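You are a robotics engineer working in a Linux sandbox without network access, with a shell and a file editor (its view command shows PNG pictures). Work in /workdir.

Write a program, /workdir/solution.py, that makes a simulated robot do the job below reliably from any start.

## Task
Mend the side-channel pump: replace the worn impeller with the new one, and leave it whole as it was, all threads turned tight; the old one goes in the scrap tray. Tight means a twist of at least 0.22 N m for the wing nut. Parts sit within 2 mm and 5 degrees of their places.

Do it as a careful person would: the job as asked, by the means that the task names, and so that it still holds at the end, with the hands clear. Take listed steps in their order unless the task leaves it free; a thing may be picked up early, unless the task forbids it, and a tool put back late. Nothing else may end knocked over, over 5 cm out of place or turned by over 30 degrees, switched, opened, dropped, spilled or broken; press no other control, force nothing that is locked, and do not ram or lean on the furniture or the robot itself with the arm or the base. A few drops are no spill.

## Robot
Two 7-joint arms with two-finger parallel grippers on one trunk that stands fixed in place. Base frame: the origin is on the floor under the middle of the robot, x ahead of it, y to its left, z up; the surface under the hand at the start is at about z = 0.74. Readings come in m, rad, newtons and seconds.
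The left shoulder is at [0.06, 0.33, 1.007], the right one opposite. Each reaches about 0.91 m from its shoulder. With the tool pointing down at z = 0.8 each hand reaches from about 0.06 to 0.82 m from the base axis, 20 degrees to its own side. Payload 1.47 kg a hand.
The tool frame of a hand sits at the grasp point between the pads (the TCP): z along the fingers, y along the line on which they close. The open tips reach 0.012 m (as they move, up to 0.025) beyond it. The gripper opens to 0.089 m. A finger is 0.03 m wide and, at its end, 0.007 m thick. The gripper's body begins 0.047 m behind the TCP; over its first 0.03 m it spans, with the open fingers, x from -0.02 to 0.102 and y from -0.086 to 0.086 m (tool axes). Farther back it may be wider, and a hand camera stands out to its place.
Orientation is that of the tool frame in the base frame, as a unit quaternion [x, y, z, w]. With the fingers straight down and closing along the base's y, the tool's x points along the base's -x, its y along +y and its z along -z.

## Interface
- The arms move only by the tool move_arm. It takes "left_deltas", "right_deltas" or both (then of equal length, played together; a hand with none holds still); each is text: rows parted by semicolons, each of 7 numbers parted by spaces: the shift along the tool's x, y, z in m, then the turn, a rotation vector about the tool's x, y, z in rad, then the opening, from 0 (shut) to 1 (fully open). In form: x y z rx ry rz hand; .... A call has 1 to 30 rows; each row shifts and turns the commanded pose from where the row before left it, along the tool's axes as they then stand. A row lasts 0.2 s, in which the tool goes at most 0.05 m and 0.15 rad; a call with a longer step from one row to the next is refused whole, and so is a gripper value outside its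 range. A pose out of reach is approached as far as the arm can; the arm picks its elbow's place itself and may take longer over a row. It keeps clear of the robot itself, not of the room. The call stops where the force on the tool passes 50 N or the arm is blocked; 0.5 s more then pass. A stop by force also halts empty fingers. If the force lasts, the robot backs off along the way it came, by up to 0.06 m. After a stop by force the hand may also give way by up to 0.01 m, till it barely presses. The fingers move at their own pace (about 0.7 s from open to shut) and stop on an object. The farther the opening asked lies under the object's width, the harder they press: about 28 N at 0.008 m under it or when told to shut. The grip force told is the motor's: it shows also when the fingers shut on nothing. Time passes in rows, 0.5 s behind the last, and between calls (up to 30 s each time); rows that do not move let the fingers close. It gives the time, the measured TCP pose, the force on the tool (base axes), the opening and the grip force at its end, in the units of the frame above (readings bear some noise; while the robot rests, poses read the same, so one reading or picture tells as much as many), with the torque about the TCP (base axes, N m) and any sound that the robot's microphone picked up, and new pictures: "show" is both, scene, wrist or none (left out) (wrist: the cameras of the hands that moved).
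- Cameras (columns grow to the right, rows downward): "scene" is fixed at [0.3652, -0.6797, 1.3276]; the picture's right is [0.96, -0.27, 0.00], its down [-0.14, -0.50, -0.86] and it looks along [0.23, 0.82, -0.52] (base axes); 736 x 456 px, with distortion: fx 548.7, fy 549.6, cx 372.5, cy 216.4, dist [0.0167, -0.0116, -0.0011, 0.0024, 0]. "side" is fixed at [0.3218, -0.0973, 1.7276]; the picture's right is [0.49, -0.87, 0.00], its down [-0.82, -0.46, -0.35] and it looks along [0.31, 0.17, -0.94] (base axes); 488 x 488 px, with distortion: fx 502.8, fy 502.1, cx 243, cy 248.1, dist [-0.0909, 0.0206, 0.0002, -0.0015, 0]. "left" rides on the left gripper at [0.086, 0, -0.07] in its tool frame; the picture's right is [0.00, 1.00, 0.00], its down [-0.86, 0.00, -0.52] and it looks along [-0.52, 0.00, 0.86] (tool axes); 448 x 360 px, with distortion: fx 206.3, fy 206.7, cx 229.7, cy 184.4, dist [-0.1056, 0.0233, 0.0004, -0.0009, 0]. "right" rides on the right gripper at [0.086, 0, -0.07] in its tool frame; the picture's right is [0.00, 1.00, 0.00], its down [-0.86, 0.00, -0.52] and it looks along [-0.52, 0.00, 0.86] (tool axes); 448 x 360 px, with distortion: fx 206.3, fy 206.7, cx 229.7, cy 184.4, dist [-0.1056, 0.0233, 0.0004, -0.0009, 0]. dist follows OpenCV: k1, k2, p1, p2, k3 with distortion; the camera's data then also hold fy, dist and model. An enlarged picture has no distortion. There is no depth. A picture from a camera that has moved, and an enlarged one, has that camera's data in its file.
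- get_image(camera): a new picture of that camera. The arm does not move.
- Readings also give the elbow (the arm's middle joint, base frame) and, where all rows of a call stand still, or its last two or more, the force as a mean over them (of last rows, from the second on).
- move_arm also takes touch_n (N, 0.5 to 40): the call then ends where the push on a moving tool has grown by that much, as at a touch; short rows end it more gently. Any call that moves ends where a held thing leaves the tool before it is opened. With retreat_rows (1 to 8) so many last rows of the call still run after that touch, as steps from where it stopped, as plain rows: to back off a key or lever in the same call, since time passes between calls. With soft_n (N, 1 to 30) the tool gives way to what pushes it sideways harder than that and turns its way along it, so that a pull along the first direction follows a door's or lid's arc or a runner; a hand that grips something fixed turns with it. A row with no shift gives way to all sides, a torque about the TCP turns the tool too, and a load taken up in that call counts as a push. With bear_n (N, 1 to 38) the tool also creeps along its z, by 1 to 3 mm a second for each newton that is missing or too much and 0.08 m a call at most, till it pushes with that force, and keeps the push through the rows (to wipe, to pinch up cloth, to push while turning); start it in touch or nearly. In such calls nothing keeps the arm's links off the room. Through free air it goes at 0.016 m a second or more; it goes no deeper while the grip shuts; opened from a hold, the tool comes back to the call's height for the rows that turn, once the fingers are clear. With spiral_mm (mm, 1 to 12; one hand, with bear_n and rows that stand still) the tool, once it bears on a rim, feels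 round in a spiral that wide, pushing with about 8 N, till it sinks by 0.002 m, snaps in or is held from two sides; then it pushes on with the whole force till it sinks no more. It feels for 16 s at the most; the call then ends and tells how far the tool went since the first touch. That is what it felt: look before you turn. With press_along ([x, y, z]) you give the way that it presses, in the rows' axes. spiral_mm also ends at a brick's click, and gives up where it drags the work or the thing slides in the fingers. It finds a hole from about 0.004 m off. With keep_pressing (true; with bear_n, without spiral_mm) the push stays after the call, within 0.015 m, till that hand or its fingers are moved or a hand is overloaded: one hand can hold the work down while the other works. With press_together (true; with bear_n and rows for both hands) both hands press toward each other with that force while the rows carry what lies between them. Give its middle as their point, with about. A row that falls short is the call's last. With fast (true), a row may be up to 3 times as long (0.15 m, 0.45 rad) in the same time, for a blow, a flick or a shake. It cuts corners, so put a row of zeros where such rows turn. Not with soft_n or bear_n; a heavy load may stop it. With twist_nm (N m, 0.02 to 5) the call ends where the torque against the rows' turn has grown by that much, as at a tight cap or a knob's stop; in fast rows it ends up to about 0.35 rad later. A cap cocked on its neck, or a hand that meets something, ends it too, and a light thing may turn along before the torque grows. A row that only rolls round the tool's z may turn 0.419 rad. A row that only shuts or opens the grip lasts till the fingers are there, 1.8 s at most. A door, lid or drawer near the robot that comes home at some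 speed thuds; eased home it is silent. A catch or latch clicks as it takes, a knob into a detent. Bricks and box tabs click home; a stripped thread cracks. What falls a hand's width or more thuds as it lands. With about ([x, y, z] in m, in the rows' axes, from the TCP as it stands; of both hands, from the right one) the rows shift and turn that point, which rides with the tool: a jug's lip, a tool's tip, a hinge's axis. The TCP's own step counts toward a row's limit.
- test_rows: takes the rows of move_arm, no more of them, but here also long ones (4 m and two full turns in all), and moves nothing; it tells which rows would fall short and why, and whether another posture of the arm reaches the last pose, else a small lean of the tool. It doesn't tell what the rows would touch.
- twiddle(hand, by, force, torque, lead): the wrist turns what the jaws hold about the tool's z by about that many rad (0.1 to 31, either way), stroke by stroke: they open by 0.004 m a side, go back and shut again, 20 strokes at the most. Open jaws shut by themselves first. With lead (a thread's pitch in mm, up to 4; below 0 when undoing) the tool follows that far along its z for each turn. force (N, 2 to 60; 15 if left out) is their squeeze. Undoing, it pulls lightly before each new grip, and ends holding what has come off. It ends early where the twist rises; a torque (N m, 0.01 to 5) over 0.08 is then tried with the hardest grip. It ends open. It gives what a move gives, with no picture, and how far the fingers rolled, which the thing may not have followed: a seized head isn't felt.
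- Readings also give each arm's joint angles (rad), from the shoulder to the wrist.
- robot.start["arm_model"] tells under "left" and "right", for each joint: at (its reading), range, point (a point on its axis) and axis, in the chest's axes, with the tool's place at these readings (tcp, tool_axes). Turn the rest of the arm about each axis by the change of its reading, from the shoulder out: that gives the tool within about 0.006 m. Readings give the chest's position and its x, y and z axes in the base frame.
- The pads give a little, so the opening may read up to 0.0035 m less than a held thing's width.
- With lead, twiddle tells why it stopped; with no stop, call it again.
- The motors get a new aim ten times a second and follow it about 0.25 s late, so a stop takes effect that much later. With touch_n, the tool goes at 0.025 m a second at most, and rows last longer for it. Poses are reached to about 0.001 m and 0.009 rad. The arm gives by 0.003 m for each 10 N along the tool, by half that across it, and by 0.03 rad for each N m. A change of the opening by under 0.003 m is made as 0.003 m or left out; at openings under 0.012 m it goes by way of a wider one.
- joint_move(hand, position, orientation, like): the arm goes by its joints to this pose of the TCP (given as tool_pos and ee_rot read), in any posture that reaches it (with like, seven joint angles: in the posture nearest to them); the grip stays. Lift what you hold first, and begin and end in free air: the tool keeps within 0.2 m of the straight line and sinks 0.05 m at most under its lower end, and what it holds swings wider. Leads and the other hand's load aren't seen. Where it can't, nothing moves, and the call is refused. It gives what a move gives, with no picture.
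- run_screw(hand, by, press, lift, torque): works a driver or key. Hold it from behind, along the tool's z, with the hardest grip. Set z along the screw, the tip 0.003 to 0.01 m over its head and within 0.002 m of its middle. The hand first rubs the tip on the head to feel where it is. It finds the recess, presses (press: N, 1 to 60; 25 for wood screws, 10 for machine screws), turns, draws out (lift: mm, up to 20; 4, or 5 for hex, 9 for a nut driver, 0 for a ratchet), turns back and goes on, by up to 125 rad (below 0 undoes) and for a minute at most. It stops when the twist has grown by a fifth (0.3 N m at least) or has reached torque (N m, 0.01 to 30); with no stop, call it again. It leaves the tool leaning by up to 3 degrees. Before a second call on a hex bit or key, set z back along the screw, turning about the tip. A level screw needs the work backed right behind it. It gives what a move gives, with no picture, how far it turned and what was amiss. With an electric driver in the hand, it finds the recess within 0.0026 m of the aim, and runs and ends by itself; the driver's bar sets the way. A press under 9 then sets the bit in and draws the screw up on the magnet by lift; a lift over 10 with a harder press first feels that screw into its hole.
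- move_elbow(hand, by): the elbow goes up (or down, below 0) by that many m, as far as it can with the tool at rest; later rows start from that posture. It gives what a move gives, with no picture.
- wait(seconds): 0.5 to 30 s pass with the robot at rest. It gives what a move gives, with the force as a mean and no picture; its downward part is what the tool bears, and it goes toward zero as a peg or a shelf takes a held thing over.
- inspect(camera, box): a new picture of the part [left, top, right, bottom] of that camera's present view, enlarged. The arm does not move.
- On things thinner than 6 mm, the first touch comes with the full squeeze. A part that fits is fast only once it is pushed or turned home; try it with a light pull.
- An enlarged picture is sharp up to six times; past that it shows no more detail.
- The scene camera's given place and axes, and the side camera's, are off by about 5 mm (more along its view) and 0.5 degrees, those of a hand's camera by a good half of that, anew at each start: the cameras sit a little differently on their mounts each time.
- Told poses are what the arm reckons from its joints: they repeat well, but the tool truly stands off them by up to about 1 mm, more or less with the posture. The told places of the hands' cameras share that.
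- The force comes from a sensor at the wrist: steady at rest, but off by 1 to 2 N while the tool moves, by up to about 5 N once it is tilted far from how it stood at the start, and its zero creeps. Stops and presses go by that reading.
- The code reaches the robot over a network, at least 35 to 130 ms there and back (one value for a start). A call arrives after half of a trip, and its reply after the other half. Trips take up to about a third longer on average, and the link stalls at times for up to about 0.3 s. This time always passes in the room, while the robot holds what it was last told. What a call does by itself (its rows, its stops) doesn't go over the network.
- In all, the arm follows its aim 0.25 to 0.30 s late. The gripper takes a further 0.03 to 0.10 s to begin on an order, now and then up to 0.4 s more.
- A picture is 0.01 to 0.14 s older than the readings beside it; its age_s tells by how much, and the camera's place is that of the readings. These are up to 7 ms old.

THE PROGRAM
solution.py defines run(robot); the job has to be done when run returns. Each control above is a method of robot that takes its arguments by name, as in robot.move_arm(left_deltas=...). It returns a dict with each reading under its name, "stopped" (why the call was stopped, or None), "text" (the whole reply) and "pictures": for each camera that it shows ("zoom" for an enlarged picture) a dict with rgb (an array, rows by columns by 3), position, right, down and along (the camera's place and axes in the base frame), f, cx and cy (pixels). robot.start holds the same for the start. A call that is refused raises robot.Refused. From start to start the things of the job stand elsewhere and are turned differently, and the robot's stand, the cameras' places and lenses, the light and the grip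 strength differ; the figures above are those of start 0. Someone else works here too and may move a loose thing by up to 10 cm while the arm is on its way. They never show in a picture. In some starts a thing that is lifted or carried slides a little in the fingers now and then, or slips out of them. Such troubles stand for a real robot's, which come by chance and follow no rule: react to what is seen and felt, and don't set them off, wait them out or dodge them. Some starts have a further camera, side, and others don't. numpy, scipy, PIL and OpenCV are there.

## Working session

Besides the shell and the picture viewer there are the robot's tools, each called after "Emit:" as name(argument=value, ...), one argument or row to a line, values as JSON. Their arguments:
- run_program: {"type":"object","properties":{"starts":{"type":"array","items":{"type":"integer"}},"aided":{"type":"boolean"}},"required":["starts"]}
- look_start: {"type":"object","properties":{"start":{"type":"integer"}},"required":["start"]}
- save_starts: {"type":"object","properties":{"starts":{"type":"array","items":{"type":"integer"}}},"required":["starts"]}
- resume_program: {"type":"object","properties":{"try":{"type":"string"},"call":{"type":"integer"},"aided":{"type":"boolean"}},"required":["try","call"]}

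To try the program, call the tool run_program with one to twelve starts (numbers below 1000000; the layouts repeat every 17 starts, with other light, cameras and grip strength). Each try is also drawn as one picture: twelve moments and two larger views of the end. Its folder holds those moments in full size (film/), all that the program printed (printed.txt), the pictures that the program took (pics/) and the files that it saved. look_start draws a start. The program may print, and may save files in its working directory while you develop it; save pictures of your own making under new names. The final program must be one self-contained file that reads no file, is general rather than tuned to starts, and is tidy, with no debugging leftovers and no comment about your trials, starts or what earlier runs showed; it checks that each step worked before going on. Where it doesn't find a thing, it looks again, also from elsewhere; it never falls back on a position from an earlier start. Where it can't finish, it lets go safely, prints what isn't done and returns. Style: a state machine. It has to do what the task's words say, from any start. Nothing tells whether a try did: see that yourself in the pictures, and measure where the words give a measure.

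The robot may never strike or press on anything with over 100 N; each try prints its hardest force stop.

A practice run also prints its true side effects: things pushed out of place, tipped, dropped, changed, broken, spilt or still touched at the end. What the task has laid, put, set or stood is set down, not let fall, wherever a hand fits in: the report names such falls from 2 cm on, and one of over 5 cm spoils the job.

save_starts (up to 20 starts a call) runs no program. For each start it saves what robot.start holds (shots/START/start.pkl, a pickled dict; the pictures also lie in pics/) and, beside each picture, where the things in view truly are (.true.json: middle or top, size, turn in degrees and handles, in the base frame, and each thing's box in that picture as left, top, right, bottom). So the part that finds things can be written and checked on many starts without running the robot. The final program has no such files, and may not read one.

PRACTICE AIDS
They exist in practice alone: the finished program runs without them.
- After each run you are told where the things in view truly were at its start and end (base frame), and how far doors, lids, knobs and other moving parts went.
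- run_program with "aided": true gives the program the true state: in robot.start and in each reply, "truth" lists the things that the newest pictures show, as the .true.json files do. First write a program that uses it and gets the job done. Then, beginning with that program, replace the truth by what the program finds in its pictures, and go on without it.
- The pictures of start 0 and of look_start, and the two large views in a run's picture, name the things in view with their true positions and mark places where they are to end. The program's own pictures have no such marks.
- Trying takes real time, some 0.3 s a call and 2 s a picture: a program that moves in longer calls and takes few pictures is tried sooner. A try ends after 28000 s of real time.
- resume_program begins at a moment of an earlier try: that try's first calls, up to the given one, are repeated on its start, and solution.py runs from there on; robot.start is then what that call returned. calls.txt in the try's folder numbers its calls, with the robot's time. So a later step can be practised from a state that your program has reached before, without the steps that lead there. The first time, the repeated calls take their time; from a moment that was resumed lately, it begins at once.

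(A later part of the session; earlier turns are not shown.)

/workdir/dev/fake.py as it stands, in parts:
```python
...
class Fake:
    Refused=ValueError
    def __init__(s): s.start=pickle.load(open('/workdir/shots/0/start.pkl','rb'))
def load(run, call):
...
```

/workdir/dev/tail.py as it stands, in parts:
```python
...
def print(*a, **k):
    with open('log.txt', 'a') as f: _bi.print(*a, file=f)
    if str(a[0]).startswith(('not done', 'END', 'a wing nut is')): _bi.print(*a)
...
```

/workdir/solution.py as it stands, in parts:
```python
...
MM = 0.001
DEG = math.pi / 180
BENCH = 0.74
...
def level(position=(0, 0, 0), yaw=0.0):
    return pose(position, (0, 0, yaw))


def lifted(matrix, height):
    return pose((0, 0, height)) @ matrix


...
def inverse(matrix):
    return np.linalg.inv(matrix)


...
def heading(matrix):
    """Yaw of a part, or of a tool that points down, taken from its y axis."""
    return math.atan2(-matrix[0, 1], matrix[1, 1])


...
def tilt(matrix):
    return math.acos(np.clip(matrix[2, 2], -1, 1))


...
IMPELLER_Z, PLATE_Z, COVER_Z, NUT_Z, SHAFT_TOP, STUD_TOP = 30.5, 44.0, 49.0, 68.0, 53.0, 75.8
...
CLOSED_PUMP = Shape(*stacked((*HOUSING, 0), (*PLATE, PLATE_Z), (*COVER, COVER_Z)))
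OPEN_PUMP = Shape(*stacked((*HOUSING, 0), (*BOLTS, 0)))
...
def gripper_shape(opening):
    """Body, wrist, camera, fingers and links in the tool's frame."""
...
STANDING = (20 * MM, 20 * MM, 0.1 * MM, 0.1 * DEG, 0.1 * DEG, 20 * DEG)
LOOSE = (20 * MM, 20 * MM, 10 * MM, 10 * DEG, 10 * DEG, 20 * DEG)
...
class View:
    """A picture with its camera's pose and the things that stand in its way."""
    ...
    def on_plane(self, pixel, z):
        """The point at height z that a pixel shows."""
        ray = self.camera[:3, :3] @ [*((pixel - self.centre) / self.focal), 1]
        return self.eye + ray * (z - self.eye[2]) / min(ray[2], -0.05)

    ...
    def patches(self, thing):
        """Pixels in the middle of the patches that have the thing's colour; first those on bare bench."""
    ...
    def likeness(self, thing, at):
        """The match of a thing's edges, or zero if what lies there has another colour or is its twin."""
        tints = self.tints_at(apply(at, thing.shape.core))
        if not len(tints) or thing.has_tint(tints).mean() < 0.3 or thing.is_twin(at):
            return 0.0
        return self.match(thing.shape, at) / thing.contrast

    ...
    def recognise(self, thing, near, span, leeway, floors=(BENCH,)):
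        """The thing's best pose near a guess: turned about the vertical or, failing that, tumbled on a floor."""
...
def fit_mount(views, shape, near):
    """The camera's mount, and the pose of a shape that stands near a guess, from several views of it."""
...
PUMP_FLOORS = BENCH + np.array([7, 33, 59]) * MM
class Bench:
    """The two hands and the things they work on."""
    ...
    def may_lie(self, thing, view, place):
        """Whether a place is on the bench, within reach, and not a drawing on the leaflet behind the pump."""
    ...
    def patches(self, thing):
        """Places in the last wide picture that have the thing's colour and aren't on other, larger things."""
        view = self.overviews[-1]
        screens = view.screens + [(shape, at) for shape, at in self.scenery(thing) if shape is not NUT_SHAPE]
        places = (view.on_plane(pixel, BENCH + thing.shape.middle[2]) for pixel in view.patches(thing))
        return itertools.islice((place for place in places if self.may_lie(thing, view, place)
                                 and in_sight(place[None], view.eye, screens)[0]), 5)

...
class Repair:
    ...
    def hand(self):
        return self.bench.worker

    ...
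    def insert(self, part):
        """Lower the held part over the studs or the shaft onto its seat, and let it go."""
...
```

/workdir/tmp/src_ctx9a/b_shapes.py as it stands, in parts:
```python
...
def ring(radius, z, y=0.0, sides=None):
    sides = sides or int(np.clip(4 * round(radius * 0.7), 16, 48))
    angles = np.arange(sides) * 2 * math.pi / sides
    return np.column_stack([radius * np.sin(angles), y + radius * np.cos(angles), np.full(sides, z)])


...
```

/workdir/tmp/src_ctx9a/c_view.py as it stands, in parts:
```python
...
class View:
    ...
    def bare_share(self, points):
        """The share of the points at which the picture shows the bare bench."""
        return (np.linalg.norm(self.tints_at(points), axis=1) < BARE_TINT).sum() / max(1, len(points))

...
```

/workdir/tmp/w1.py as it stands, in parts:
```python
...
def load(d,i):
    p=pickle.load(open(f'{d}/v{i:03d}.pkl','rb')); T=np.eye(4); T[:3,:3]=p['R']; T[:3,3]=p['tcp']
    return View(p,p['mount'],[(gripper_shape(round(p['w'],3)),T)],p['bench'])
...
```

Emit:
run_program(
  starts=[701,702,703,704,705,706,707,708,709,710,711,712],
)

```text
start 701: the program ran to its end; ended at 688 s after 378 calls; force stops 0; side effects: none; picture: runs/038_start701/film.png
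truly, at the start (base frame, m): new impeller middle [0.639, 0.12, 0.754], turned -59.0 degrees; port plate middle [0.72, 0.25, 0.793], turned -90.0 degrees; pump cover middle [0.72, 0.25, 0.808], turned -90.0 degrees; wing nut middle [0.72, 0.312, 0.818], turned -90.0 degrees; wing nut middle [0.72, 0.188, 0.818], turned -90.0 degrees; worn impeller middle [0.72, 0.25, 0.784], turned -90.0 degrees; scrap tray top [0.74, -0.1, 0.744], turned 90.0 degrees; scrap tray middle [0.74, -0.1, 0.757], turned -90.0 degrees
truly, at the end (base frame, m): new impeller middle [0.72, 0.25, 0.784], turned -30.0 degrees; port plate middle [0.72, 0.251, 0.793], turned -90.0 degrees; pump cover middle [0.72, 0.251, 0.808], turned -90.0 degrees; wing nut middle [0.72, 0.312, 0.818], turned 169.0 degrees; wing nut middle [0.72, 0.188, 0.818], turned -26.0 degrees; worn impeller middle [0.741, -0.096, 0.758], turned -131.0 degrees; scrap tray top [0.74, -0.1, 0.744], turned 90.0 degrees
done: find the pump, the tray and the new impeller
done: measure the pump and the hand's camera
done: take the wing nuts off
done: take the cover off
done: take the port plate off
done: put the worn impeller in the scrap tray
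done: put the new impeller on the shaft
done: put the port plate back
done: put the cover back
done: screw the wing nuts on
a wing nut is tight at 0.47 N m
a wing nut is tight at 0.49 N m
done: tighten the wing nuts

start 702: the program ran to its end; ended at 687 s after 387 calls; force stops 0; side effects: none; picture: runs/038_start702/film.png
truly, at the start (base frame, m): new impeller middle [0.647, -0.033, 0.754], turned -164.0 degrees; port plate middle [0.62, 0.15, 0.793], turned -90.0 degrees; pump cover middle [0.62, 0.15, 0.808], turned -90.0 degrees; wing nut middle [0.62, 0.212, 0.818], turned -90.0 degrees; wing nut middle [0.62, 0.088, 0.818], turned -90.0 degrees; worn impeller middle [0.62, 0.15, 0.784], turned -90.0 degrees; scrap tray top [0.64, -0.2, 0.744], turned 90.0 degrees; scrap tray middle [0.64, -0.2, 0.757], turned -90.0 degrees
truly, at the end (base frame, m): new impeller middle [0.62, 0.15, 0.784], turned -151.0 degrees; port plate middle [0.62, 0.15, 0.793], turned -90.0 degrees; pump cover middle [0.62, 0.15, 0.808], turned -90.0 degrees; wing nut middle [0.62, 0.212, 0.818], turned 158.0 degrees; wing nut middle [0.62, 0.088, 0.818], turned -38.0 degrees; worn impeller middle [0.64, -0.202, 0.758], turned -145.0 degrees; scrap tray top [0.64, -0.2, 0.744], turned 90.0 degrees; scrap tray middle [0.64, -0.2, 0.757], turned -90.0 degrees; carton of drain cocks middle [0.975, -0.47, 0.77], turned -95.0 degrees
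done: find the pump, the tray and the new impeller
done: measure the pump and the hand's camera
done: take the wing nuts off
done: take the cover off
trouble: the port plate slipped out of the fingers
done: take the port plate off
done: put the worn impeller in the scrap tray
done: put the new impeller on the shaft
done: put the port plate back
done: put the cover back
done: screw the wing nuts on
a wing nut is tight at 0.65 N m
a wing nut is tight at 0.59 N m
done: tighten the wing nuts

start 703: the program ran to its end; ended at 650 s after 378 calls; force stops 0; side effects: none; picture: runs/038_start703/film.png
truly, at the start (base frame, m): new impeller middle [0.628, -0.02, 0.754], turned 73.0 degrees; port plate middle [0.67, 0.15, 0.793], turned -90.0 degrees; pump cover middle [0.67, 0.15, 0.808], turned -90.0 degrees; wing nut middle [0.67, 0.212, 0.818], turned -90.0 degrees; wing nut middle [0.67, 0.088, 0.818], turned -90.0 degrees; worn impeller middle [0.67, 0.15, 0.784], turned -90.0 degrees; scrap tray top [0.69, -0.2, 0.744], turned 90.0 degrees; scrap tray middle [0.69, -0.2, 0.757], turned -90.0 degrees
truly, at the end (base frame, m): new impeller middle [0.67, 0.151, 0.784], turned 90.0 degrees; port plate middle [0.671, 0.15, 0.793], turned -90.0 degrees; pump cover middle [0.671, 0.15, 0.808], turned -90.0 degrees; wing nut middle [0.67, 0.212, 0.818], turned 163.0 degrees; wing nut middle [0.67, 0.088, 0.818], turned -34.0 degrees; worn impeller middle [0.69, -0.198, 0.758], turned -136.0 degrees; scrap tray top [0.69, -0.2, 0.744], turned 90.0 degrees; scrap tray middle [0.69, -0.2, 0.757], turned -90.0 degrees; leaflet middle [0.849, 0.26, 0.873], turned -90.0 degrees
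done: find the pump, the tray and the new impeller
done: measure the pump and the hand's camera
done: take the wing nuts off
done: take the cover off
done: take the port plate off
done: put the worn impeller in the scrap tray
done: put the new impeller on the shaft
done: put the port plate back
done: put the cover back
done: screw the wing nuts on
a wing nut is tight at 0.57 N m
a wing nut is tight at 0.56 N m
done: tighten the wing nuts

start 704: the program ran to its end; ended at 677 s after 385 calls; force stops 0; side effects: none; picture: runs/038_start704/film.png
truly, at the start (base frame, m): new impeller middle [0.675, -0.002, 0.754], turned 115.0 degrees; port plate middle [0.62, 0.15, 0.793], turned -90.0 degrees; pump cover middle [0.62, 0.15, 0.808], turned -90.0 degrees; wing nut middle [0.62, 0.212, 0.818], turned -90.0 degrees; wing nut middle [0.62, 0.088, 0.818], turned -90.0 degrees; worn impeller middle [0.62, 0.15, 0.784], turned -90.0 degrees; scrap tray top [0.64, -0.2, 0.744], turned 90.0 degrees; scrap tray middle [0.64, -0.2, 0.757], turned -90.0 degrees
truly, at the end (base frame, m): new impeller middle [0.62, 0.15, 0.784], turned 90.0 degrees; port plate middle [0.621, 0.151, 0.793], turned -90.0 degrees; pump cover middle [0.62, 0.151, 0.808], turned -90.0 degrees; wing nut middle [0.62, 0.212, 0.818], turned 156.0 degrees; wing nut middle [0.62, 0.088, 0.818], turned -38.0 degrees; worn impeller middle [0.642, -0.199, 0.758], turned -155.0 degrees; scrap tray top [0.64, -0.2, 0.744], turned 90.0 degrees; scrap tray middle [0.64, -0.2, 0.757], turned -90.0 degrees; carton of drain cocks middle [0.975, -0.47, 0.77], turned -95.0 degrees
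done: find the pump, the tray and the new impeller
done: measure the pump and the hand's camera
done: take the wing nuts off
done: take the cover off
done: take the port plate off
done: put the worn impeller in the scrap tray
done: put the new impeller on the shaft
done: put the port plate back
done: put the cover back
done: screw the wing nuts on
a wing nut is tight at 0.56 N m
a wing nut is tight at 0.55 N m
done: tighten the wing nuts

start 705: the program ran to its end; ended at 718 s after 402 calls; force stops 0; side effects: none; picture: runs/038_start705/film.png
truly, at the start (base frame, m): new impeller middle [0.569, -0.047, 0.754], turned 81.0 degrees; port plate middle [0.62, 0.15, 0.793], turned -90.0 degrees; pump cover middle [0.62, 0.15, 0.808], turned -90.0 degrees; wing nut middle [0.62, 0.212, 0.818], turned -90.0 degrees; wing nut middle [0.62, 0.088, 0.818], turned -90.0 degrees; worn impeller middle [0.62, 0.15, 0.784], turned -90.0 degrees; scrap tray top [0.64, -0.2, 0.744], turned 90.0 degrees; scrap tray middle [0.64, -0.2, 0.757], turned -90.0 degrees
truly, at the end (base frame, m): new impeller middle [0.62, 0.15, 0.784], turned 90.0 degrees; port plate middle [0.62, 0.151, 0.793], turned -90.0 degrees; pump cover middle [0.62, 0.15, 0.808], turned -90.0 degrees; wing nut middle [0.62, 0.212, 0.818], turned -20.0 degrees; wing nut middle [0.62, 0.088, 0.818], turned -41.0 degrees; worn impeller middle [0.641, -0.197, 0.758], turned -146.0 degrees; scrap tray top [0.64, -0.2, 0.744], turned 90.0 degrees; scrap tray middle [0.64, -0.2, 0.757], turned -90.0 degrees; carton of drain cocks middle [0.975, -0.47, 0.77], turned -95.0 degrees
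done: find the pump, the tray and the new impeller
done: measure the pump and the hand's camera
done: take the wing nuts off
done: take the cover off
done: take the port plate off
done: put the worn impeller in the scrap tray
done: put the new impeller on the shaft
done: put the port plate back
done: put the cover back
trouble: the wing nut slipped out of the fingers
trouble: the wing nut slipped out of the fingers
done: screw the wing nuts on
a wing nut is tight at 0.64 N m
a wing nut is tight at 0.42 N m
done: tighten the wing nuts

start 706: the program ran to its end; ended at 683 s after 394 calls; force stops 0; side effects: none; picture: runs/038_start706/film.png
truly, at the start (base frame, m): new impeller middle [0.691, -0.038, 0.754], turned 90.0 degrees; port plate middle [0.62, 0.1, 0.793], turned -90.0 degrees; pump cover middle [0.62, 0.1, 0.808], turned -90.0 degrees; wing nut middle [0.62, 0.162, 0.818], turned -90.0 degrees; wing nut middle [0.62, 0.038, 0.818], turned -90.0 degrees; worn impeller middle [0.62, 0.1, 0.784], turned -90.0 degrees; scrap tray top [0.64, -0.25, 0.744], turned 90.0 degrees
truly, at the end (base frame, m): new impeller middle [0.62, 0.1, 0.784], turned 91.0 degrees; port plate middle [0.62, 0.1, 0.793], turned -90.0 degrees; pump cover middle [0.62, 0.1, 0.808], turned -90.0 degrees; wing nut middle [0.62, 0.162, 0.818], turned 151.0 degrees; wing nut middle [0.62, 0.038, 0.818], turned -39.0 degrees; worn impeller middle [0.638, -0.25, 0.758], turned -147.0 degrees; scrap tray top [0.64, -0.25, 0.744], turned 90.0 degrees; scrap tray middle [0.64, -0.25, 0.757], turned -90.0 degrees; carton of drain cocks middle [0.975, -0.52, 0.77], turned -95.0 degrees
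done: find the pump, the tray and the new impeller
done: measure the pump and the hand's camera
done: take the wing nuts off
done: take the cover off
done: take the port plate off
done: put the worn impeller in the scrap tray
done: put the new impeller on the shaft
done: put the port plate back
done: put the cover back
done: screw the wing nuts on
a wing nut is tight at 0.49 N m
a wing nut is tight at 0.59 N m
done: tighten the wing nuts

start 707: the program ran to its end; ended at 679 s after 402 calls; force stops 0; side effects: none; picture: runs/038_start707/film.png
truly, at the start (base frame, m): new impeller middle [0.603, -0.005, 0.754], turned -163.0 degrees; port plate middle [0.62, 0.15, 0.793], turned -90.0 degrees; pump cover middle [0.62, 0.15, 0.808], turned -90.0 degrees; wing nut middle [0.62, 0.212, 0.818], turned -90.0 degrees; wing nut middle [0.62, 0.088, 0.818], turned -90.0 degrees; worn impeller middle [0.62, 0.15, 0.784], turned -90.0 degrees; scrap tray top [0.64, -0.2, 0.744], turned 90.0 degrees
truly, at the end (base frame, m): new impeller middle [0.62, 0.15, 0.784], turned -150.0 degrees; port plate middle [0.62, 0.15, 0.793], turned -90.0 degrees; pump cover middle [0.62, 0.15, 0.808], turned -90.0 degrees; wing nut middle [0.62, 0.212, 0.818], turned 164.0 degrees; wing nut middle [0.62, 0.088, 0.818], turned -26.0 degrees; worn impeller middle [0.639, -0.199, 0.758], turned -155.0 degrees; scrap tray top [0.64, -0.2, 0.744], turned 90.0 degrees; scrap tray middle [0.64, -0.2, 0.757], turned -90.0 degrees; carton of drain cocks middle [0.975, -0.47, 0.77], turned -95.0 degrees
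done: find the pump, the tray and the new impeller
done: measure the pump and the hand's camera
done: take the wing nuts off
done: take the cover off
done: take the port plate off
done: put the worn impeller in the scrap tray
trouble: the fingers didn't close on the new impeller
done: put the new impeller on the shaft
done: put the port plate back
done: put the cover back
done: screw the wing nuts on
a wing nut is tight at 0.45 N m
a wing nut is tight at 0.59 N m
done: tighten the wing nuts

start 708: the program ran to its end; ended at 723 s after 399 calls; force stops 0; side effects: none; picture: runs/038_start708/film.png
truly, at the start (base frame, m): new impeller middle [0.619, 0.237, 0.754], turned -33.0 degrees; port plate middle [0.67, 0.1, 0.793], turned -90.0 degrees; pump cover middle [0.67, 0.1, 0.808], turned -90.0 degrees; wing nut middle [0.67, 0.162, 0.818], turned -90.0 degrees; wing nut middle [0.67, 0.038, 0.818], turned -90.0 degrees; worn impeller middle [0.67, 0.1, 0.784], turned -90.0 degrees; scrap tray top [0.69, -0.25, 0.744], turned 90.0 degrees; scrap tray middle [0.69, -0.25, 0.757], turned -90.0 degrees
truly, at the end (base frame, m): new impeller middle [0.67, 0.1, 0.784], turned -89.0 degrees; port plate middle [0.67, 0.1, 0.793], turned -90.0 degrees; pump cover middle [0.67, 0.099, 0.808], turned -90.0 degrees; wing nut middle [0.67, 0.162, 0.818], turned 164.0 degrees; wing nut middle [0.67, 0.038, 0.818], turned -42.0 degrees; worn impeller middle [0.69, -0.248, 0.758], turned -128.0 degrees; scrap tray top [0.69, -0.25, 0.744], turned 90.0 degrees; scrap tray middle [0.69, -0.25, 0.757], turned -90.0 degrees
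done: find the pump, the tray and the new impeller
done: measure the pump and the hand's camera
done: take the wing nuts off
done: take the cover off
done: take the port plate off
done: put the worn impeller in the scrap tray
done: put the new impeller on the shaft
trouble: the fingers didn't close on the port plate
done: put the port plate back
done: put the cover back
done: screw the wing nuts on
a wing nut is tight at 0.63 N m
a wing nut is tight at 0.60 N m
done: tighten the wing nuts

start 709: the program ran to its end; ended at 692 s after 397 calls; force stops 0; side effects: none; picture: runs/038_start709/film.png
truly, at the start (base frame, m): new impeller middle [0.648, 0.023, 0.754], turned -74.0 degrees; port plate middle [0.62, 0.15, 0.793], turned -90.0 degrees; pump cover middle [0.62, 0.15, 0.808], turned -90.0 degrees; wing nut middle [0.62, 0.212, 0.818], turned -90.0 degrees; wing nut middle [0.62, 0.088, 0.818], turned -90.0 degrees; worn impeller middle [0.62, 0.15, 0.784], turned -90.0 degrees; scrap tray top [0.64, -0.2, 0.744], turned 90.0 degrees; scrap tray middle [0.64, -0.2, 0.757], turned -90.0 degrees
truly, at the end (base frame, m): new impeller middle [0.62, 0.15, 0.784], turned -91.0 degrees; port plate middle [0.62, 0.15, 0.793], turned -90.0 degrees; pump cover middle [0.621, 0.15, 0.808], turned -90.0 degrees; wing nut middle [0.62, 0.212, 0.818], turned 156.0 degrees; wing nut middle [0.62, 0.088, 0.818], turned -37.0 degrees; worn impeller middle [0.638, -0.201, 0.758], turned -158.0 degrees; scrap tray top [0.64, -0.2, 0.744], turned 90.0 degrees; leaflet middle [0.832, 0.26, 0.873], turned -88.0 degrees; scrap tray middle [0.64, -0.2, 0.757], turned -90.0 degrees; carton of drain cocks middle [0.975, -0.47, 0.77], turned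 -95.0 degrees
done: find the pump, the tray and the new impeller
done: measure the pump and the hand's camera
done: take the wing nuts off
done: take the cover off
done: take the port plate off
trouble: the worn impeller slipped out of the fingers
done: put the worn impeller in the scrap tray
done: put the new impeller on the shaft
done: put the port plate back
done: put the cover back
done: screw the wing nuts on
a wing nut is tight at 0.55 N m
a wing nut is tight at 0.48 N m
done: tighten the wing nuts

start 710: the program ran to its end; ended at 1282 s after 577 calls; force stops 0; side effects: none; picture: runs/038_start710/film.png
truly, at the start (base frame, m): new impeller middle [0.504, 0.106, 0.754], turned 136.0 degrees; port plate middle [0.62, 0.25, 0.793], turned -90.0 degrees; pump cover middle [0.62, 0.25, 0.808], turned -90.0 degrees; wing nut middle [0.62, 0.312, 0.818], turned -90.0 degrees; wing nut middle [0.62, 0.188, 0.818], turned -90.0 degrees; worn impeller middle [0.62, 0.25, 0.784], turned -90.0 degrees; scrap tray top [0.64, -0.1, 0.744], turned 90.0 degrees; scrap tray middle [0.64, -0.1, 0.757], turned -90.0 degrees
truly, at the end (base frame, m): new impeller middle [0.62, 0.25, 0.784], turned 150.0 degrees; port plate middle [0.62, 0.251, 0.793], turned -90.0 degrees; pump cover middle [0.62, 0.25, 0.808], turned -90.0 degrees; wing nut middle [0.62, 0.312, 0.818], turned 171.0 degrees; wing nut middle [0.62, 0.188, 0.818], turned 152.0 degrees; worn impeller middle [0.641, -0.102, 0.758], turned -138.0 degrees; scrap tray top [0.64, -0.1, 0.744], turned 90.0 degrees; leaflet middle [0.859, 0.275, 0.873], turned -101.0 degrees; scrap tray middle [0.64, -0.1, 0.757], turned -90.0 degrees
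done: find the pump, the tray and the new impeller
done: measure the pump and the hand's camera
done: take the wing nuts off
done: take the cover off
done: take the port plate off
done: put the worn impeller in the scrap tray
done: put the new impeller on the shaft
trouble: the port plate lies badly in the fingers
trouble: the port plate slipped out of the fingers
trouble: the port plate wasn't found
trouble: the port plate wasn't found
trouble: the port plate lies badly in the fingers
done: put the port plate back
done: put the cover back
done: screw the wing nuts on
a wing nut is tight at 0.53 N m
a wing nut is tight at 0.44 N m
done: tighten the wing nuts

start 711: the program ran to its end; ended at 706 s after 401 calls; force stops 0; side effects: none; picture: runs/038_start711/film.png
truly, at the start (base frame, m): new impeller middle [0.609, 0.061, 0.754], turned -98.0 degrees; port plate middle [0.72, 0.2, 0.793], turned -90.0 degrees; pump cover middle [0.72, 0.2, 0.808], turned -90.0 degrees; wing nut middle [0.72, 0.262, 0.818], turned -90.0 degrees; wing nut middle [0.72, 0.138, 0.818], turned -90.0 degrees; worn impeller middle [0.72, 0.2, 0.784], turned -90.0 degrees; scrap tray top [0.74, -0.15, 0.744], turned 90.0 degrees
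truly, at the end (base frame, m): new impeller middle [0.72, 0.2, 0.784], turned -91.0 degrees; port plate middle [0.72, 0.2, 0.793], turned -90.0 degrees; pump cover middle [0.721, 0.2, 0.808], turned -90.0 degrees; wing nut middle [0.72, 0.262, 0.818], turned 166.0 degrees; wing nut middle [0.72, 0.138, 0.818], turned -30.0 degrees; worn impeller middle [0.74, -0.15, 0.758], turned -140.0 degrees; scrap tray top [0.74, -0.15, 0.744], turned 90.0 degrees; leaflet middle [0.943, 0.312, 0.873], turned -97.0 degrees; scrap tray middle [0.74, -0.15, 0.757], turned -90.0 degrees
done: find the pump, the tray and the new impeller
done: measure the pump and the hand's camera
done: take the wing nuts off
done: take the cover off
done: take the port plate off
done: put the worn impeller in the scrap tray
done: put the new impeller on the shaft
done: put the port plate back
trouble: the fingers didn't close on the cover
done: put the cover back
done: screw the wing nuts on
a wing nut is tight at 0.57 N m
a wing nut is tight at 0.52 N m
done: tighten the wing nuts

start 712: the program ran to its end; ended at 724 s after 392 calls; force stops 0; side effects: none; picture: runs/038_start712/film.png
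truly, at the start (base frame, m): new impeller middle [0.71, -0.015, 0.754], turned -85.0 degrees; port plate middle [0.62, 0.15, 0.793], turned -90.0 degrees; pump cover middle [0.62, 0.15, 0.808], turned -90.0 degrees; wing nut middle [0.62, 0.212, 0.818], turned -90.0 degrees; wing nut middle [0.62, 0.088, 0.818], turned -90.0 degrees; worn impeller middle [0.62, 0.15, 0.784], turned -90.0 degrees; scrap tray top [0.64, -0.2, 0.744], turned 90.0 degrees; scrap tray middle [0.64, -0.2, 0.757], turned -90.0 degrees
truly, at the end (base frame, m): new impeller middle [0.62, 0.15, 0.784], turned -90.0 degrees; port plate middle [0.62, 0.15, 0.793], turned -90.0 degrees; pump cover middle [0.62, 0.149, 0.808], turned -90.0 degrees; wing nut middle [0.62, 0.212, 0.818], turned 162.0 degrees; wing nut middle [0.62, 0.088, 0.818], turned -39.0 degrees; worn impeller middle [0.639, -0.2, 0.758], turned -146.0 degrees; scrap tray top [0.64, -0.2, 0.744], turned 90.0 degrees; scrap tray middle [0.64, -0.2, 0.757], turned -90.0 degrees; carton of drain cocks middle [0.975, -0.47, 0.77], turned -95.0 degrees
done: find the pump, the tray and the new impeller
done: measure the pump and the hand's camera
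done: take the wing nuts off
done: take the cover off
done: take the port plate off
done: put the worn impeller in the scrap tray
done: put the new impeller on the shaft
done: put the port plate back
done: put the cover back
done: screw the wing nuts on
a wing nut is tight at 0.63 N m
a wing nut is tight at 0.43 N m
done: tighten the wing nuts
```

```bash
cd /workdir; cp solution.py tmp/solution_run038.py; ls runs/038_start710 runs/038_start710/film; sed -n 195,262p runs/038_start710/calls.txt | cut -c1-150; ls runs/038_start710/pics | grep zoom.png | tr '\n' ' '
```

```text
runs/038_start710:
calls.txt
film
film.png
pics
printed.txt
solution.py

runs/038_start710/film:
00_0s.png
01_39s.png
02_86s.png
03_127s.png
04_182s.png
05_286s.png
06_402s.png
07_650s.png
08_774s.png
09_922s.png
10_1145s.png
11_1282s.png
195 349.8 s move_arm
196 350.7 s move_arm
197 353.7 s move_arm
198 354.9 s move_arm
199 355.9 s move_arm
200 357.2 s move_arm
201 358.3 s wait
202 358.3 s inspect
203 360.7 s move_arm
204 361.8 s wait
205 361.8 s inspect
206 363.6 s move_arm
207 368.6 s move_arm
208 370.3 s move_arm
209 371.9 s move_arm
210 374.5 s move_arm
211 375.5 s wait
212 375.6 s inspect
213 376.6 s move_arm
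214 377.8 s move_arm
215 379.1 s move_arm
216 380.2 s wait
217 380.2 s inspect
218 384.6 s move_arm
219 385.7 s wait
220 385.7 s inspect
221 385.9 s inspect
222 391.4 s move_arm
223 392.5 s move_arm
224 393.6 s wait
225 393.6 s inspect
226 402.2 s inspect
227 412.6 s inspect
228 421.2 s inspect
229 431.7 s inspect
230 439.8 s inspect
231 452.9 s move_arm
232 453.7 s move_arm
233 454.7 s wait
234 454.8 s inspect
235 463.7 s inspect
236 473.3 s inspect
237 482.4 s inspect
238 492.4 s inspect
239 501.7 s inspect
240 515.0 s move_arm
241 516.8 s move_arm
242 517.8 s wait
243 517.9 s inspect
244 520.6 s move_arm
245 521.6 s wait
246 521.7 s inspect
247 524.4 s move_arm
248 525.4 s wait
249 525.5 s inspect
250 528.7 s move_arm
251 529.8 s wait
252 529.8 s inspect
253 530.0 s inspect
254 533.2 s inspect
255 539.4 s move_arm
256 540.5 s wait
257 540.5 s inspect
258 546.1 s move_arm
259 547.1 s wait
260 547.2 s inspect
261 554.8 s move_arm
262 557.4 s move_arm
006_zoom.png 007_zoom.png 008_zoom.png 009_zoom.png 013_zoom.png 016_zoom.png 020_zoom.png 023_zoom.png 027_zoom.png 031_zoom.png 036_zoom.png 039_zoom.png 044_zoom.png 048_zoom.png 101_zoom.png 148_zoom.png 163_zoom.png 179_zoom.png 194_zoom.png 195_zoom.png 203_zoom.png 212_zoom.png 215_zoom.png 219_zoom.png 222_zoom.png 230_zoom.png 240_zoom.png 243_zoom.png 251_zoom.png 256_zoom.png 259_zoom.png 260_zoom.png 264_zoom.png 265_zoom.png 267_zoom.png 268_zoom.png 269_zoom.png 271_zoom.png 276_zoom.png 277_zoom.png 278_zoom.png 279_zoom.png 281_zoom.png 282_zoom.png 287_zoom.png 290_zoom.png 293_zoom.png 296_zoom.png 297_zoom.png 298_zoom.png 301_zoom.png 305_zoom.png 309_zoom.png 310_zoom.png 313_zoom.png 314_zoom.png 315_zoom.png 320_zoom.png 324_zoom.png 328_zoom.png 331_zoom.png 332_zoom.png 337_zoom.png 338_zoom.png 339_zoom.png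 340_zoom.png 342_zoom.png 343_zoom.png 347_zoom.png 350_zoom.png 354_zoom.png 358_zoom.png 359_zoom.png 360_zoom.png 362_zoom.png 363_zoom.png 364_zoom.png 369_zoom.png 372_zoom.png 375_zoom.png 378_zoom.png 379_zoom.png 380_zoom.png 383_zoom.png 386_zoom.png 390_zoom.png 391_zoom.png 395_zoom.png 396_zoom.png 397_zoom.png 401_zoom.png 405_zoom.png 409_zoom.png 412_zoom.png 413_zoom.png 418_zoom.png 419_zoom.png 420_zoom.png 421_zoom.png 422_zoom.png 423_zoom.png 427_zoom.png 431_zoom.png 440_zoom.png 448_zoom.png 456_zoom.png 467_zoom.png 470_zoom.png 477_zoom.png 488_zoom.png 491_zoom.png 501_zoom.png 530_zoom.png 538_zoom.png 572_zoom.png 603_zoom.png 606_zoom.png 636_zoom.png 
```

View /workdir/runs/038_start710/film.png

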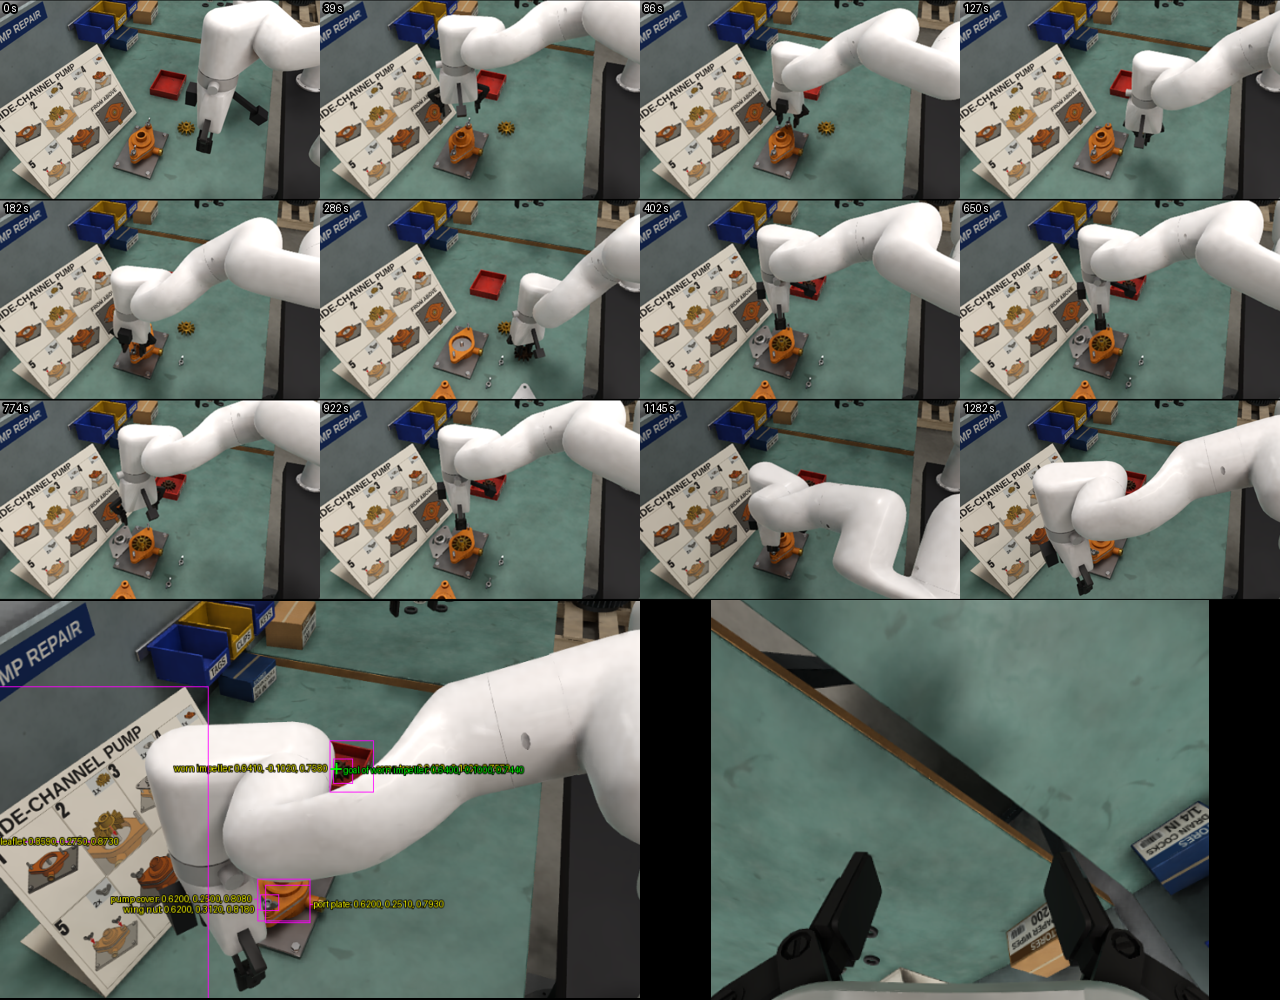

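```bash
cd /workdir && cat dev/mont.py; P=runs/038_start710/pics; python dev/mont.py tmp/m.png 4 0.72 $P/251_zoom.png $P/256_zoom.png $P/259_zoom.png $P/264_zoom.png $P/265_zoom.png $P/267_zoom.png $P/268_zoom.png $P/269_zoom.png $P/271_zoom.png $P/276_zoom.png $P/277_zoom.png $P/278_zoom.png $P/419_zoom.png $P/423_zoom.png $P/427_zoom.png $P/431_zoom.png; ls $P | sed -n 1,5p; ls $P | grep -E '^(24[4-9]|25[0-9]|26[0-5])' | tr '\n' ' '
```

```text
import sys
from PIL import Image
# usage: mont.py out cols scale files...
out, cols, scale = sys.argv[1], int(sys.argv[2]), float(sys.argv[3])
ims=[Image.open(f).convert('RGB') for f in sys.argv[4:]]
ims=[i.resize((int(i.width*scale),int(i.height*scale)),Image.LANCZOS) for i in ims]
w=max(i.width for i in ims);h=max(i.height for i in ims)
W=Image.new('RGB',(w*cols,h*((len(ims)+cols-1)//cols)))
for k,i in enumerate(ims): W.paste(i,((k%cols)*w,(k//cols)*h))
W.save(out)
000_left.json
000_left.png
000_right.json
000_right.png
000_scene.json
251_zoom.json 251_zoom.png 256_zoom.json 256_zoom.png 259_zoom.json 259_zoom.png 260_zoom.json 260_zoom.png 264_zoom.json 264_zoom.png 265_zoom.json 265_zoom.png 
```

View /workdir/tmp/m.png

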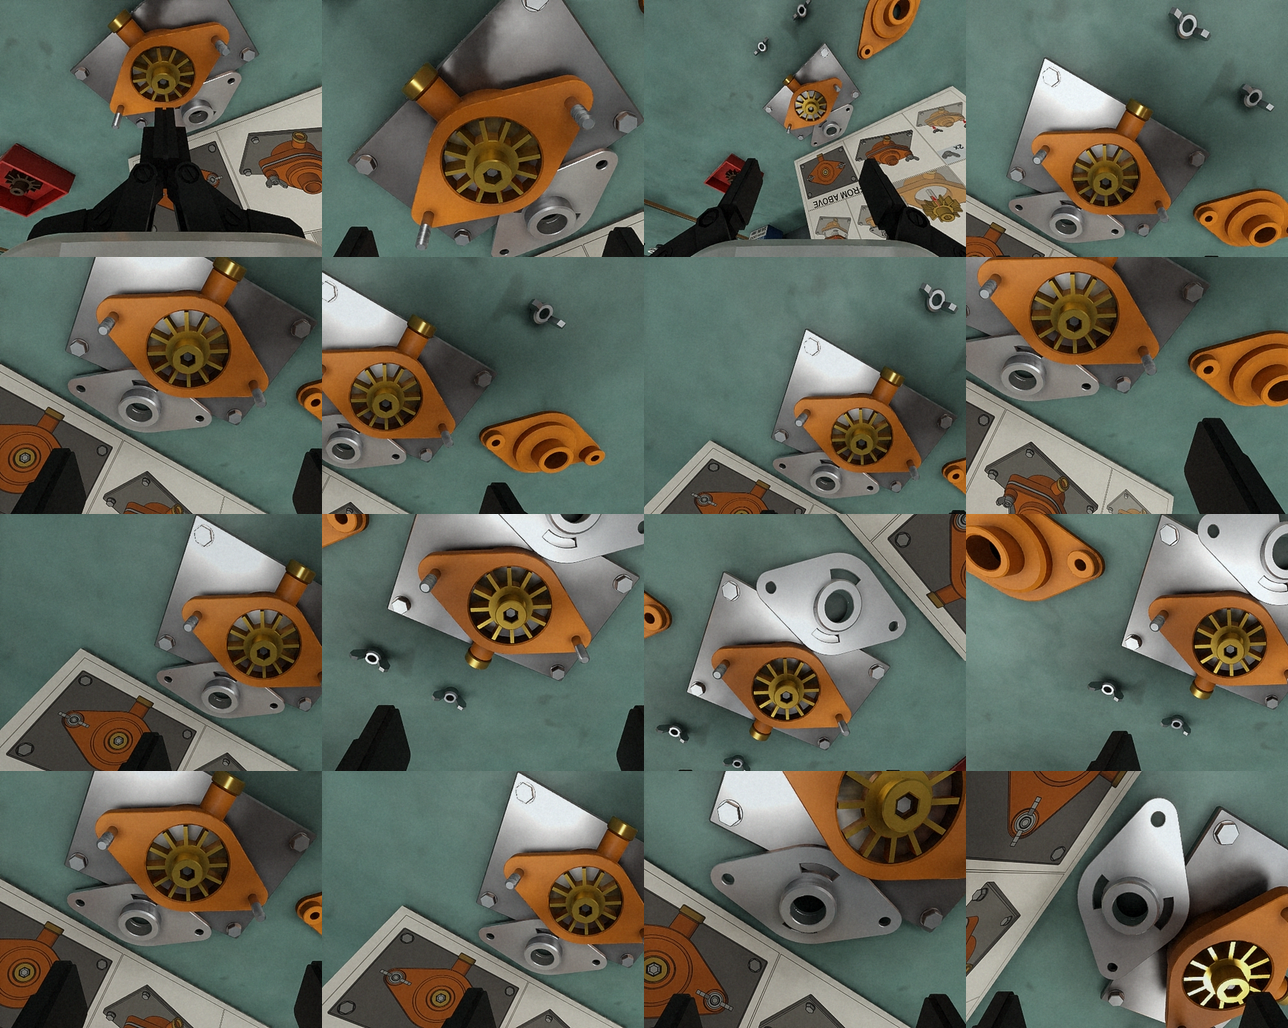

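```bash
cd /workdir && cat runs/038_start710/pics/265_zoom.json | head -c 900; echo; cat > tmp/p1.py <<'EOF'
import sys; sys.path.insert(0,'.')
from solution import *
import json,time
np.set_printoptions(precision=1,suppress=True)
D='runs/038_start710/pics'
def pic(n):
    p=json.load(open(f'{D}/{n:03d}_zoom.json')); p['rgb']=cv2.imread(f'{D}/{n:03d}_zoom.png')[...,::-1].copy(); return p
CAM=None
def view(n,mount,tint,w=0.089):
    p=pic(n); v=View(p,mount,[],tint)
    return v
if __name__=='__main__':
    print(pic(265).keys())
EOF
python tmp/p1.py
```

```text
{"position": [0.5425, 0.211, 0.9904], "right": [-0.4576, 0.8891, -0.0053], "down": [0.7608, 0.3947, 0.5153], "along": [0.4602, 0.2319, -0.857], "f": 390.5, "cx": 255.6, "cy": 187.3, "age_s": 0.022}
dict_keys(['position', 'right', 'down', 'along', 'f', 'cx', 'cy', 'age_s', 'rgb'])
```

```bash
cd /workdir && cat > tmp/p1.py <<'EOF'
import sys; sys.path.insert(0,'.')
from solution import *
import json,time,pickle
np.set_printoptions(precision=1,suppress=True)
D='runs/038_start710/pics'
def pic(n):
    p=json.load(open(f'{D}/{n:03d}_zoom.json')); p['rgb']=cv2.imread(f'{D}/{n:03d}_zoom.png')[...,::-1].copy(); return p
class Rb: start=pickle.load(open('shots/0/start.pkl','rb'))
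b=Bench(Rb); hand=b.hands[0]
t=View(pic(6),np.zeros(6),[]).tint; tint=np.median(t[:len(t)//2].reshape(-1,2),axis=0)
def view(n,mount,w=0.089):
    p=pic(n); v=View(p,mount,[],tint); tool=v.told@inverse(hand.camera); v.screens=[(gripper_shape(w),tool)]; return v
try: mount,at=pickle.load(open('tmp/p1_cal.pkl','rb'))
except Exception:
    mount,at=fit_mount([view(n,np.zeros(6)) for n in (23,27,31,36,39,44)],CLOSED_PUMP,level((0.62,0.25,BENCH))); pickle.dump((mount,at),open('tmp/p1_cal.pkl','wb'))
b.pump.at,b.pump.shape=level((*at[:2,3],BENCH),heading(at)),OPEN_PUMP
b.new.at=lifted(b.pump.at,IMPELLER_Z*MM); b.plate.seat=lifted(b.pump.at,PLATE_Z*MM); b.plate.at=b.plate.seat
def f(at): return f'{at[:3,3]*1e3} y{heading(at)/DEG:.0f} t{tilt(at)/DEG:.0f}'
if __name__=='__main__':
    print(mount*1e3,f(b.pump.at))
    v=view(259,mount); b.overviews.append(v)
    print('raw patches',[v.on_plane(px,BENCH+0.009)[:2]*1e3 for px in v.patches(b.plate)])
    print('patches',[p*1e3 for p in b.patches(b.plate)])
    for n in (264,265,267,268,269,271,276,277,278,279,281,282):
        v=view(n,mount); place=v.on_plane(v.size/2,BENCH+0.04)
        foot=v.on_plane(v.size/2,PUMP_FLOORS[0]+0.009); t0=time.time()
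        at=v.recognise(b.plate,level((*foot[:2],PUMP_FLOORS[0])),0.04,STANDING,PUMP_FLOORS)
        true=v.recognise(b.plate,level((0.695,0.25,BENCH)),0.02,LOOSE)
        print(n,place*1e3,f(at),'%.2f'%v.likeness(b.plate,at),b.may_lie(b.plate,v,at[:3,3]),'| true',f(true),'%.2f'%v.likeness(b.plate,true),b.may_lie(b.plate,v,true[:3,3]),'%.0fs'%(time.time()-t0))
EOF
python tmp/p1.py
```

```text
[-3.  -2.4 -1.3 -4.   3.3 -2.9] [619.1 249.9 740. ] y0 t0
raw patches [array([580.1, 316.9]), array([ 864.4, -961.7]), array([ 700.1, -159.3]), array([572.5, 190.1]), array([483.6, 351.1]), array([859.3, 510.3]), array([736.6, 233.3]), array([841.2, 399.2]), array([1345.3, -432.6]), array([975.4,  32.9]), array([1032.1,  478.4]), array([1572.4, -182.7]), array([1937.2,  218.8])]
patches [array([483.6, 351. , 749.2])]
264 [569.5 245.7 780. ] [622.8 250.2 747. ] y5 t0 0.00 True | true [703.2 241.3 745.5] y12 t9 0.72 False 10s
265 [658.7 245.  780. ] [701.6 238.3 751.8] y-171 t7 0.46 False | true [704.  241.3 744.8] y11 t9 0.73 False 10s
267 [567.6 322.8 780. ] [596. 332. 747.] y152 t0 0.20 True | true [703.  241.3 745.6] y12 t9 0.70 False 11s
268 [596.6 177.2 780. ] [627.1 207.8 792.2] y52 t129 0.28 True | true [703.3 241.1 745.2] y11 t9 0.74 False 10s
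269 [656.8 323.1 780. ] [653.3 284.9 786. ] y4 t130 0.17 True | true [703.4 241.5 745.5] y-168 t9 0.72 False 13s
271 [659.4 167.3 780. ] [697.9 207.5 809.7] y-7 t129 0.57 False | true [703.2 241.3 745.5] y12 t9 0.74 False 11s
276 [578.5 255.3 780. ] [611.7 246.7 747. ] y10 t0 0.00 True | true [703.2 240.6 745.2] y12 t8 0.92 False 10s
277 [667.4 255.5 780. ] [703.3 241.5 747. ] y12 t0 0.62 False | true [703.1 240.8 744.4] y12 t9 0.85 False 0s
278 [577.7 333.2 780. ] [591.9 316.4 810. ] y-100 t127 0.22 True | true [703.2 241.5 746.2] y13 t8 0.83 False 10s
279 [579.3 177.6 780. ] [594.4 219.8 785.5] y-16 t50 0.23 True | true [702.9 237.5 740.2] y45 t0 0.00 False 12s
281 [640.3 323.2 780. ] [647.4 290.2 827.6] y59 t157 0.25 True | true [703.1 240.8 743.8] y12 t9 0.85 False 11s
282 [668.4 177.5 780. ] [661.3 210.4 767.9] y132 t176 0.19 True | true [703.  240.9 744.8] y12 t9 0.85 False 11s
```

```bash
cd /workdir && cat > tmp/p2.py <<'EOF'
import sys; sys.path.insert(0,'tmp')
from p1 import *
vs=[view(n,np.zeros(6)) for n in (6,13,16)]+[view(259,mount)]
cal=[view(n,mount) for n in (23,27,31,36,39,44)]
def grid(views):
    out=[]
    for y in np.arange(0.05,0.5,0.02):
        out.append('%3.0f '%(y*1e3)+''.join('#' if any(v.bare_share(ring(0.008,0,sides=16)+(x,y,BENCH))>0.5 for v in views) else '.' for x in np.arange(0.62,0.9,0.01)))
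    return out
for r in zip(grid(vs[:3]),grid(vs[:3]+cal),grid(vs)): print('   '.join(r))
EOF
python tmp/p2.py; python dev/mont.py tmp/m.png 3 0.9 runs/038_start710/pics/{006,013,016}_zoom.png
```

```text
 50 #############################    50 #############################    50 #############################
 70 ###################..........    70 ###################..........    70 ###################..........
 90 ##########...................    90 ##########...................    90 ###########..................
110 ##########...................   110 ##########...................   110 ############.................
130 ##########...................   130 ##########...................   130 ############.................
150 ###########..................   150 ###########..................   150 ############.................
170 .......####..................   170 .......####..................   170 .......#####.................
190 .......#####.................   190 .......#####.................   190 .......#####.................
210 .......#####.................   210 .......#####.................   210 .......#####.................
230 .......######................   230 .......######................   230 .......######................
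250 ........#####................   250 .......######................   250 ........######...............
270 .........#####...............   270 .......#######...............   270 .........#####...............
290 ..........####...............   290 .......#######...............   290 ..........#####..............
310 .........#####...............   310 .......#######...............   310 .........######..............
330 .........######..............   330 .......########..............   330 .......#########.............
350 ###############..............   350 ###############..............   350 ################.............
370 ################............#   370 ################............#   370 ################............#
390 ################.............   390 ################.............   390 #################............
410 #################............   410 #################............   410 #################............
430 #################............   430 #################............   430 ##################...........
450 #################............   450 #################............   450 ##################...........
470 ##################...........   470 ##################...........   470 ##################...........
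490 ##################...........   490 ##################...........   490 ###################..........
```

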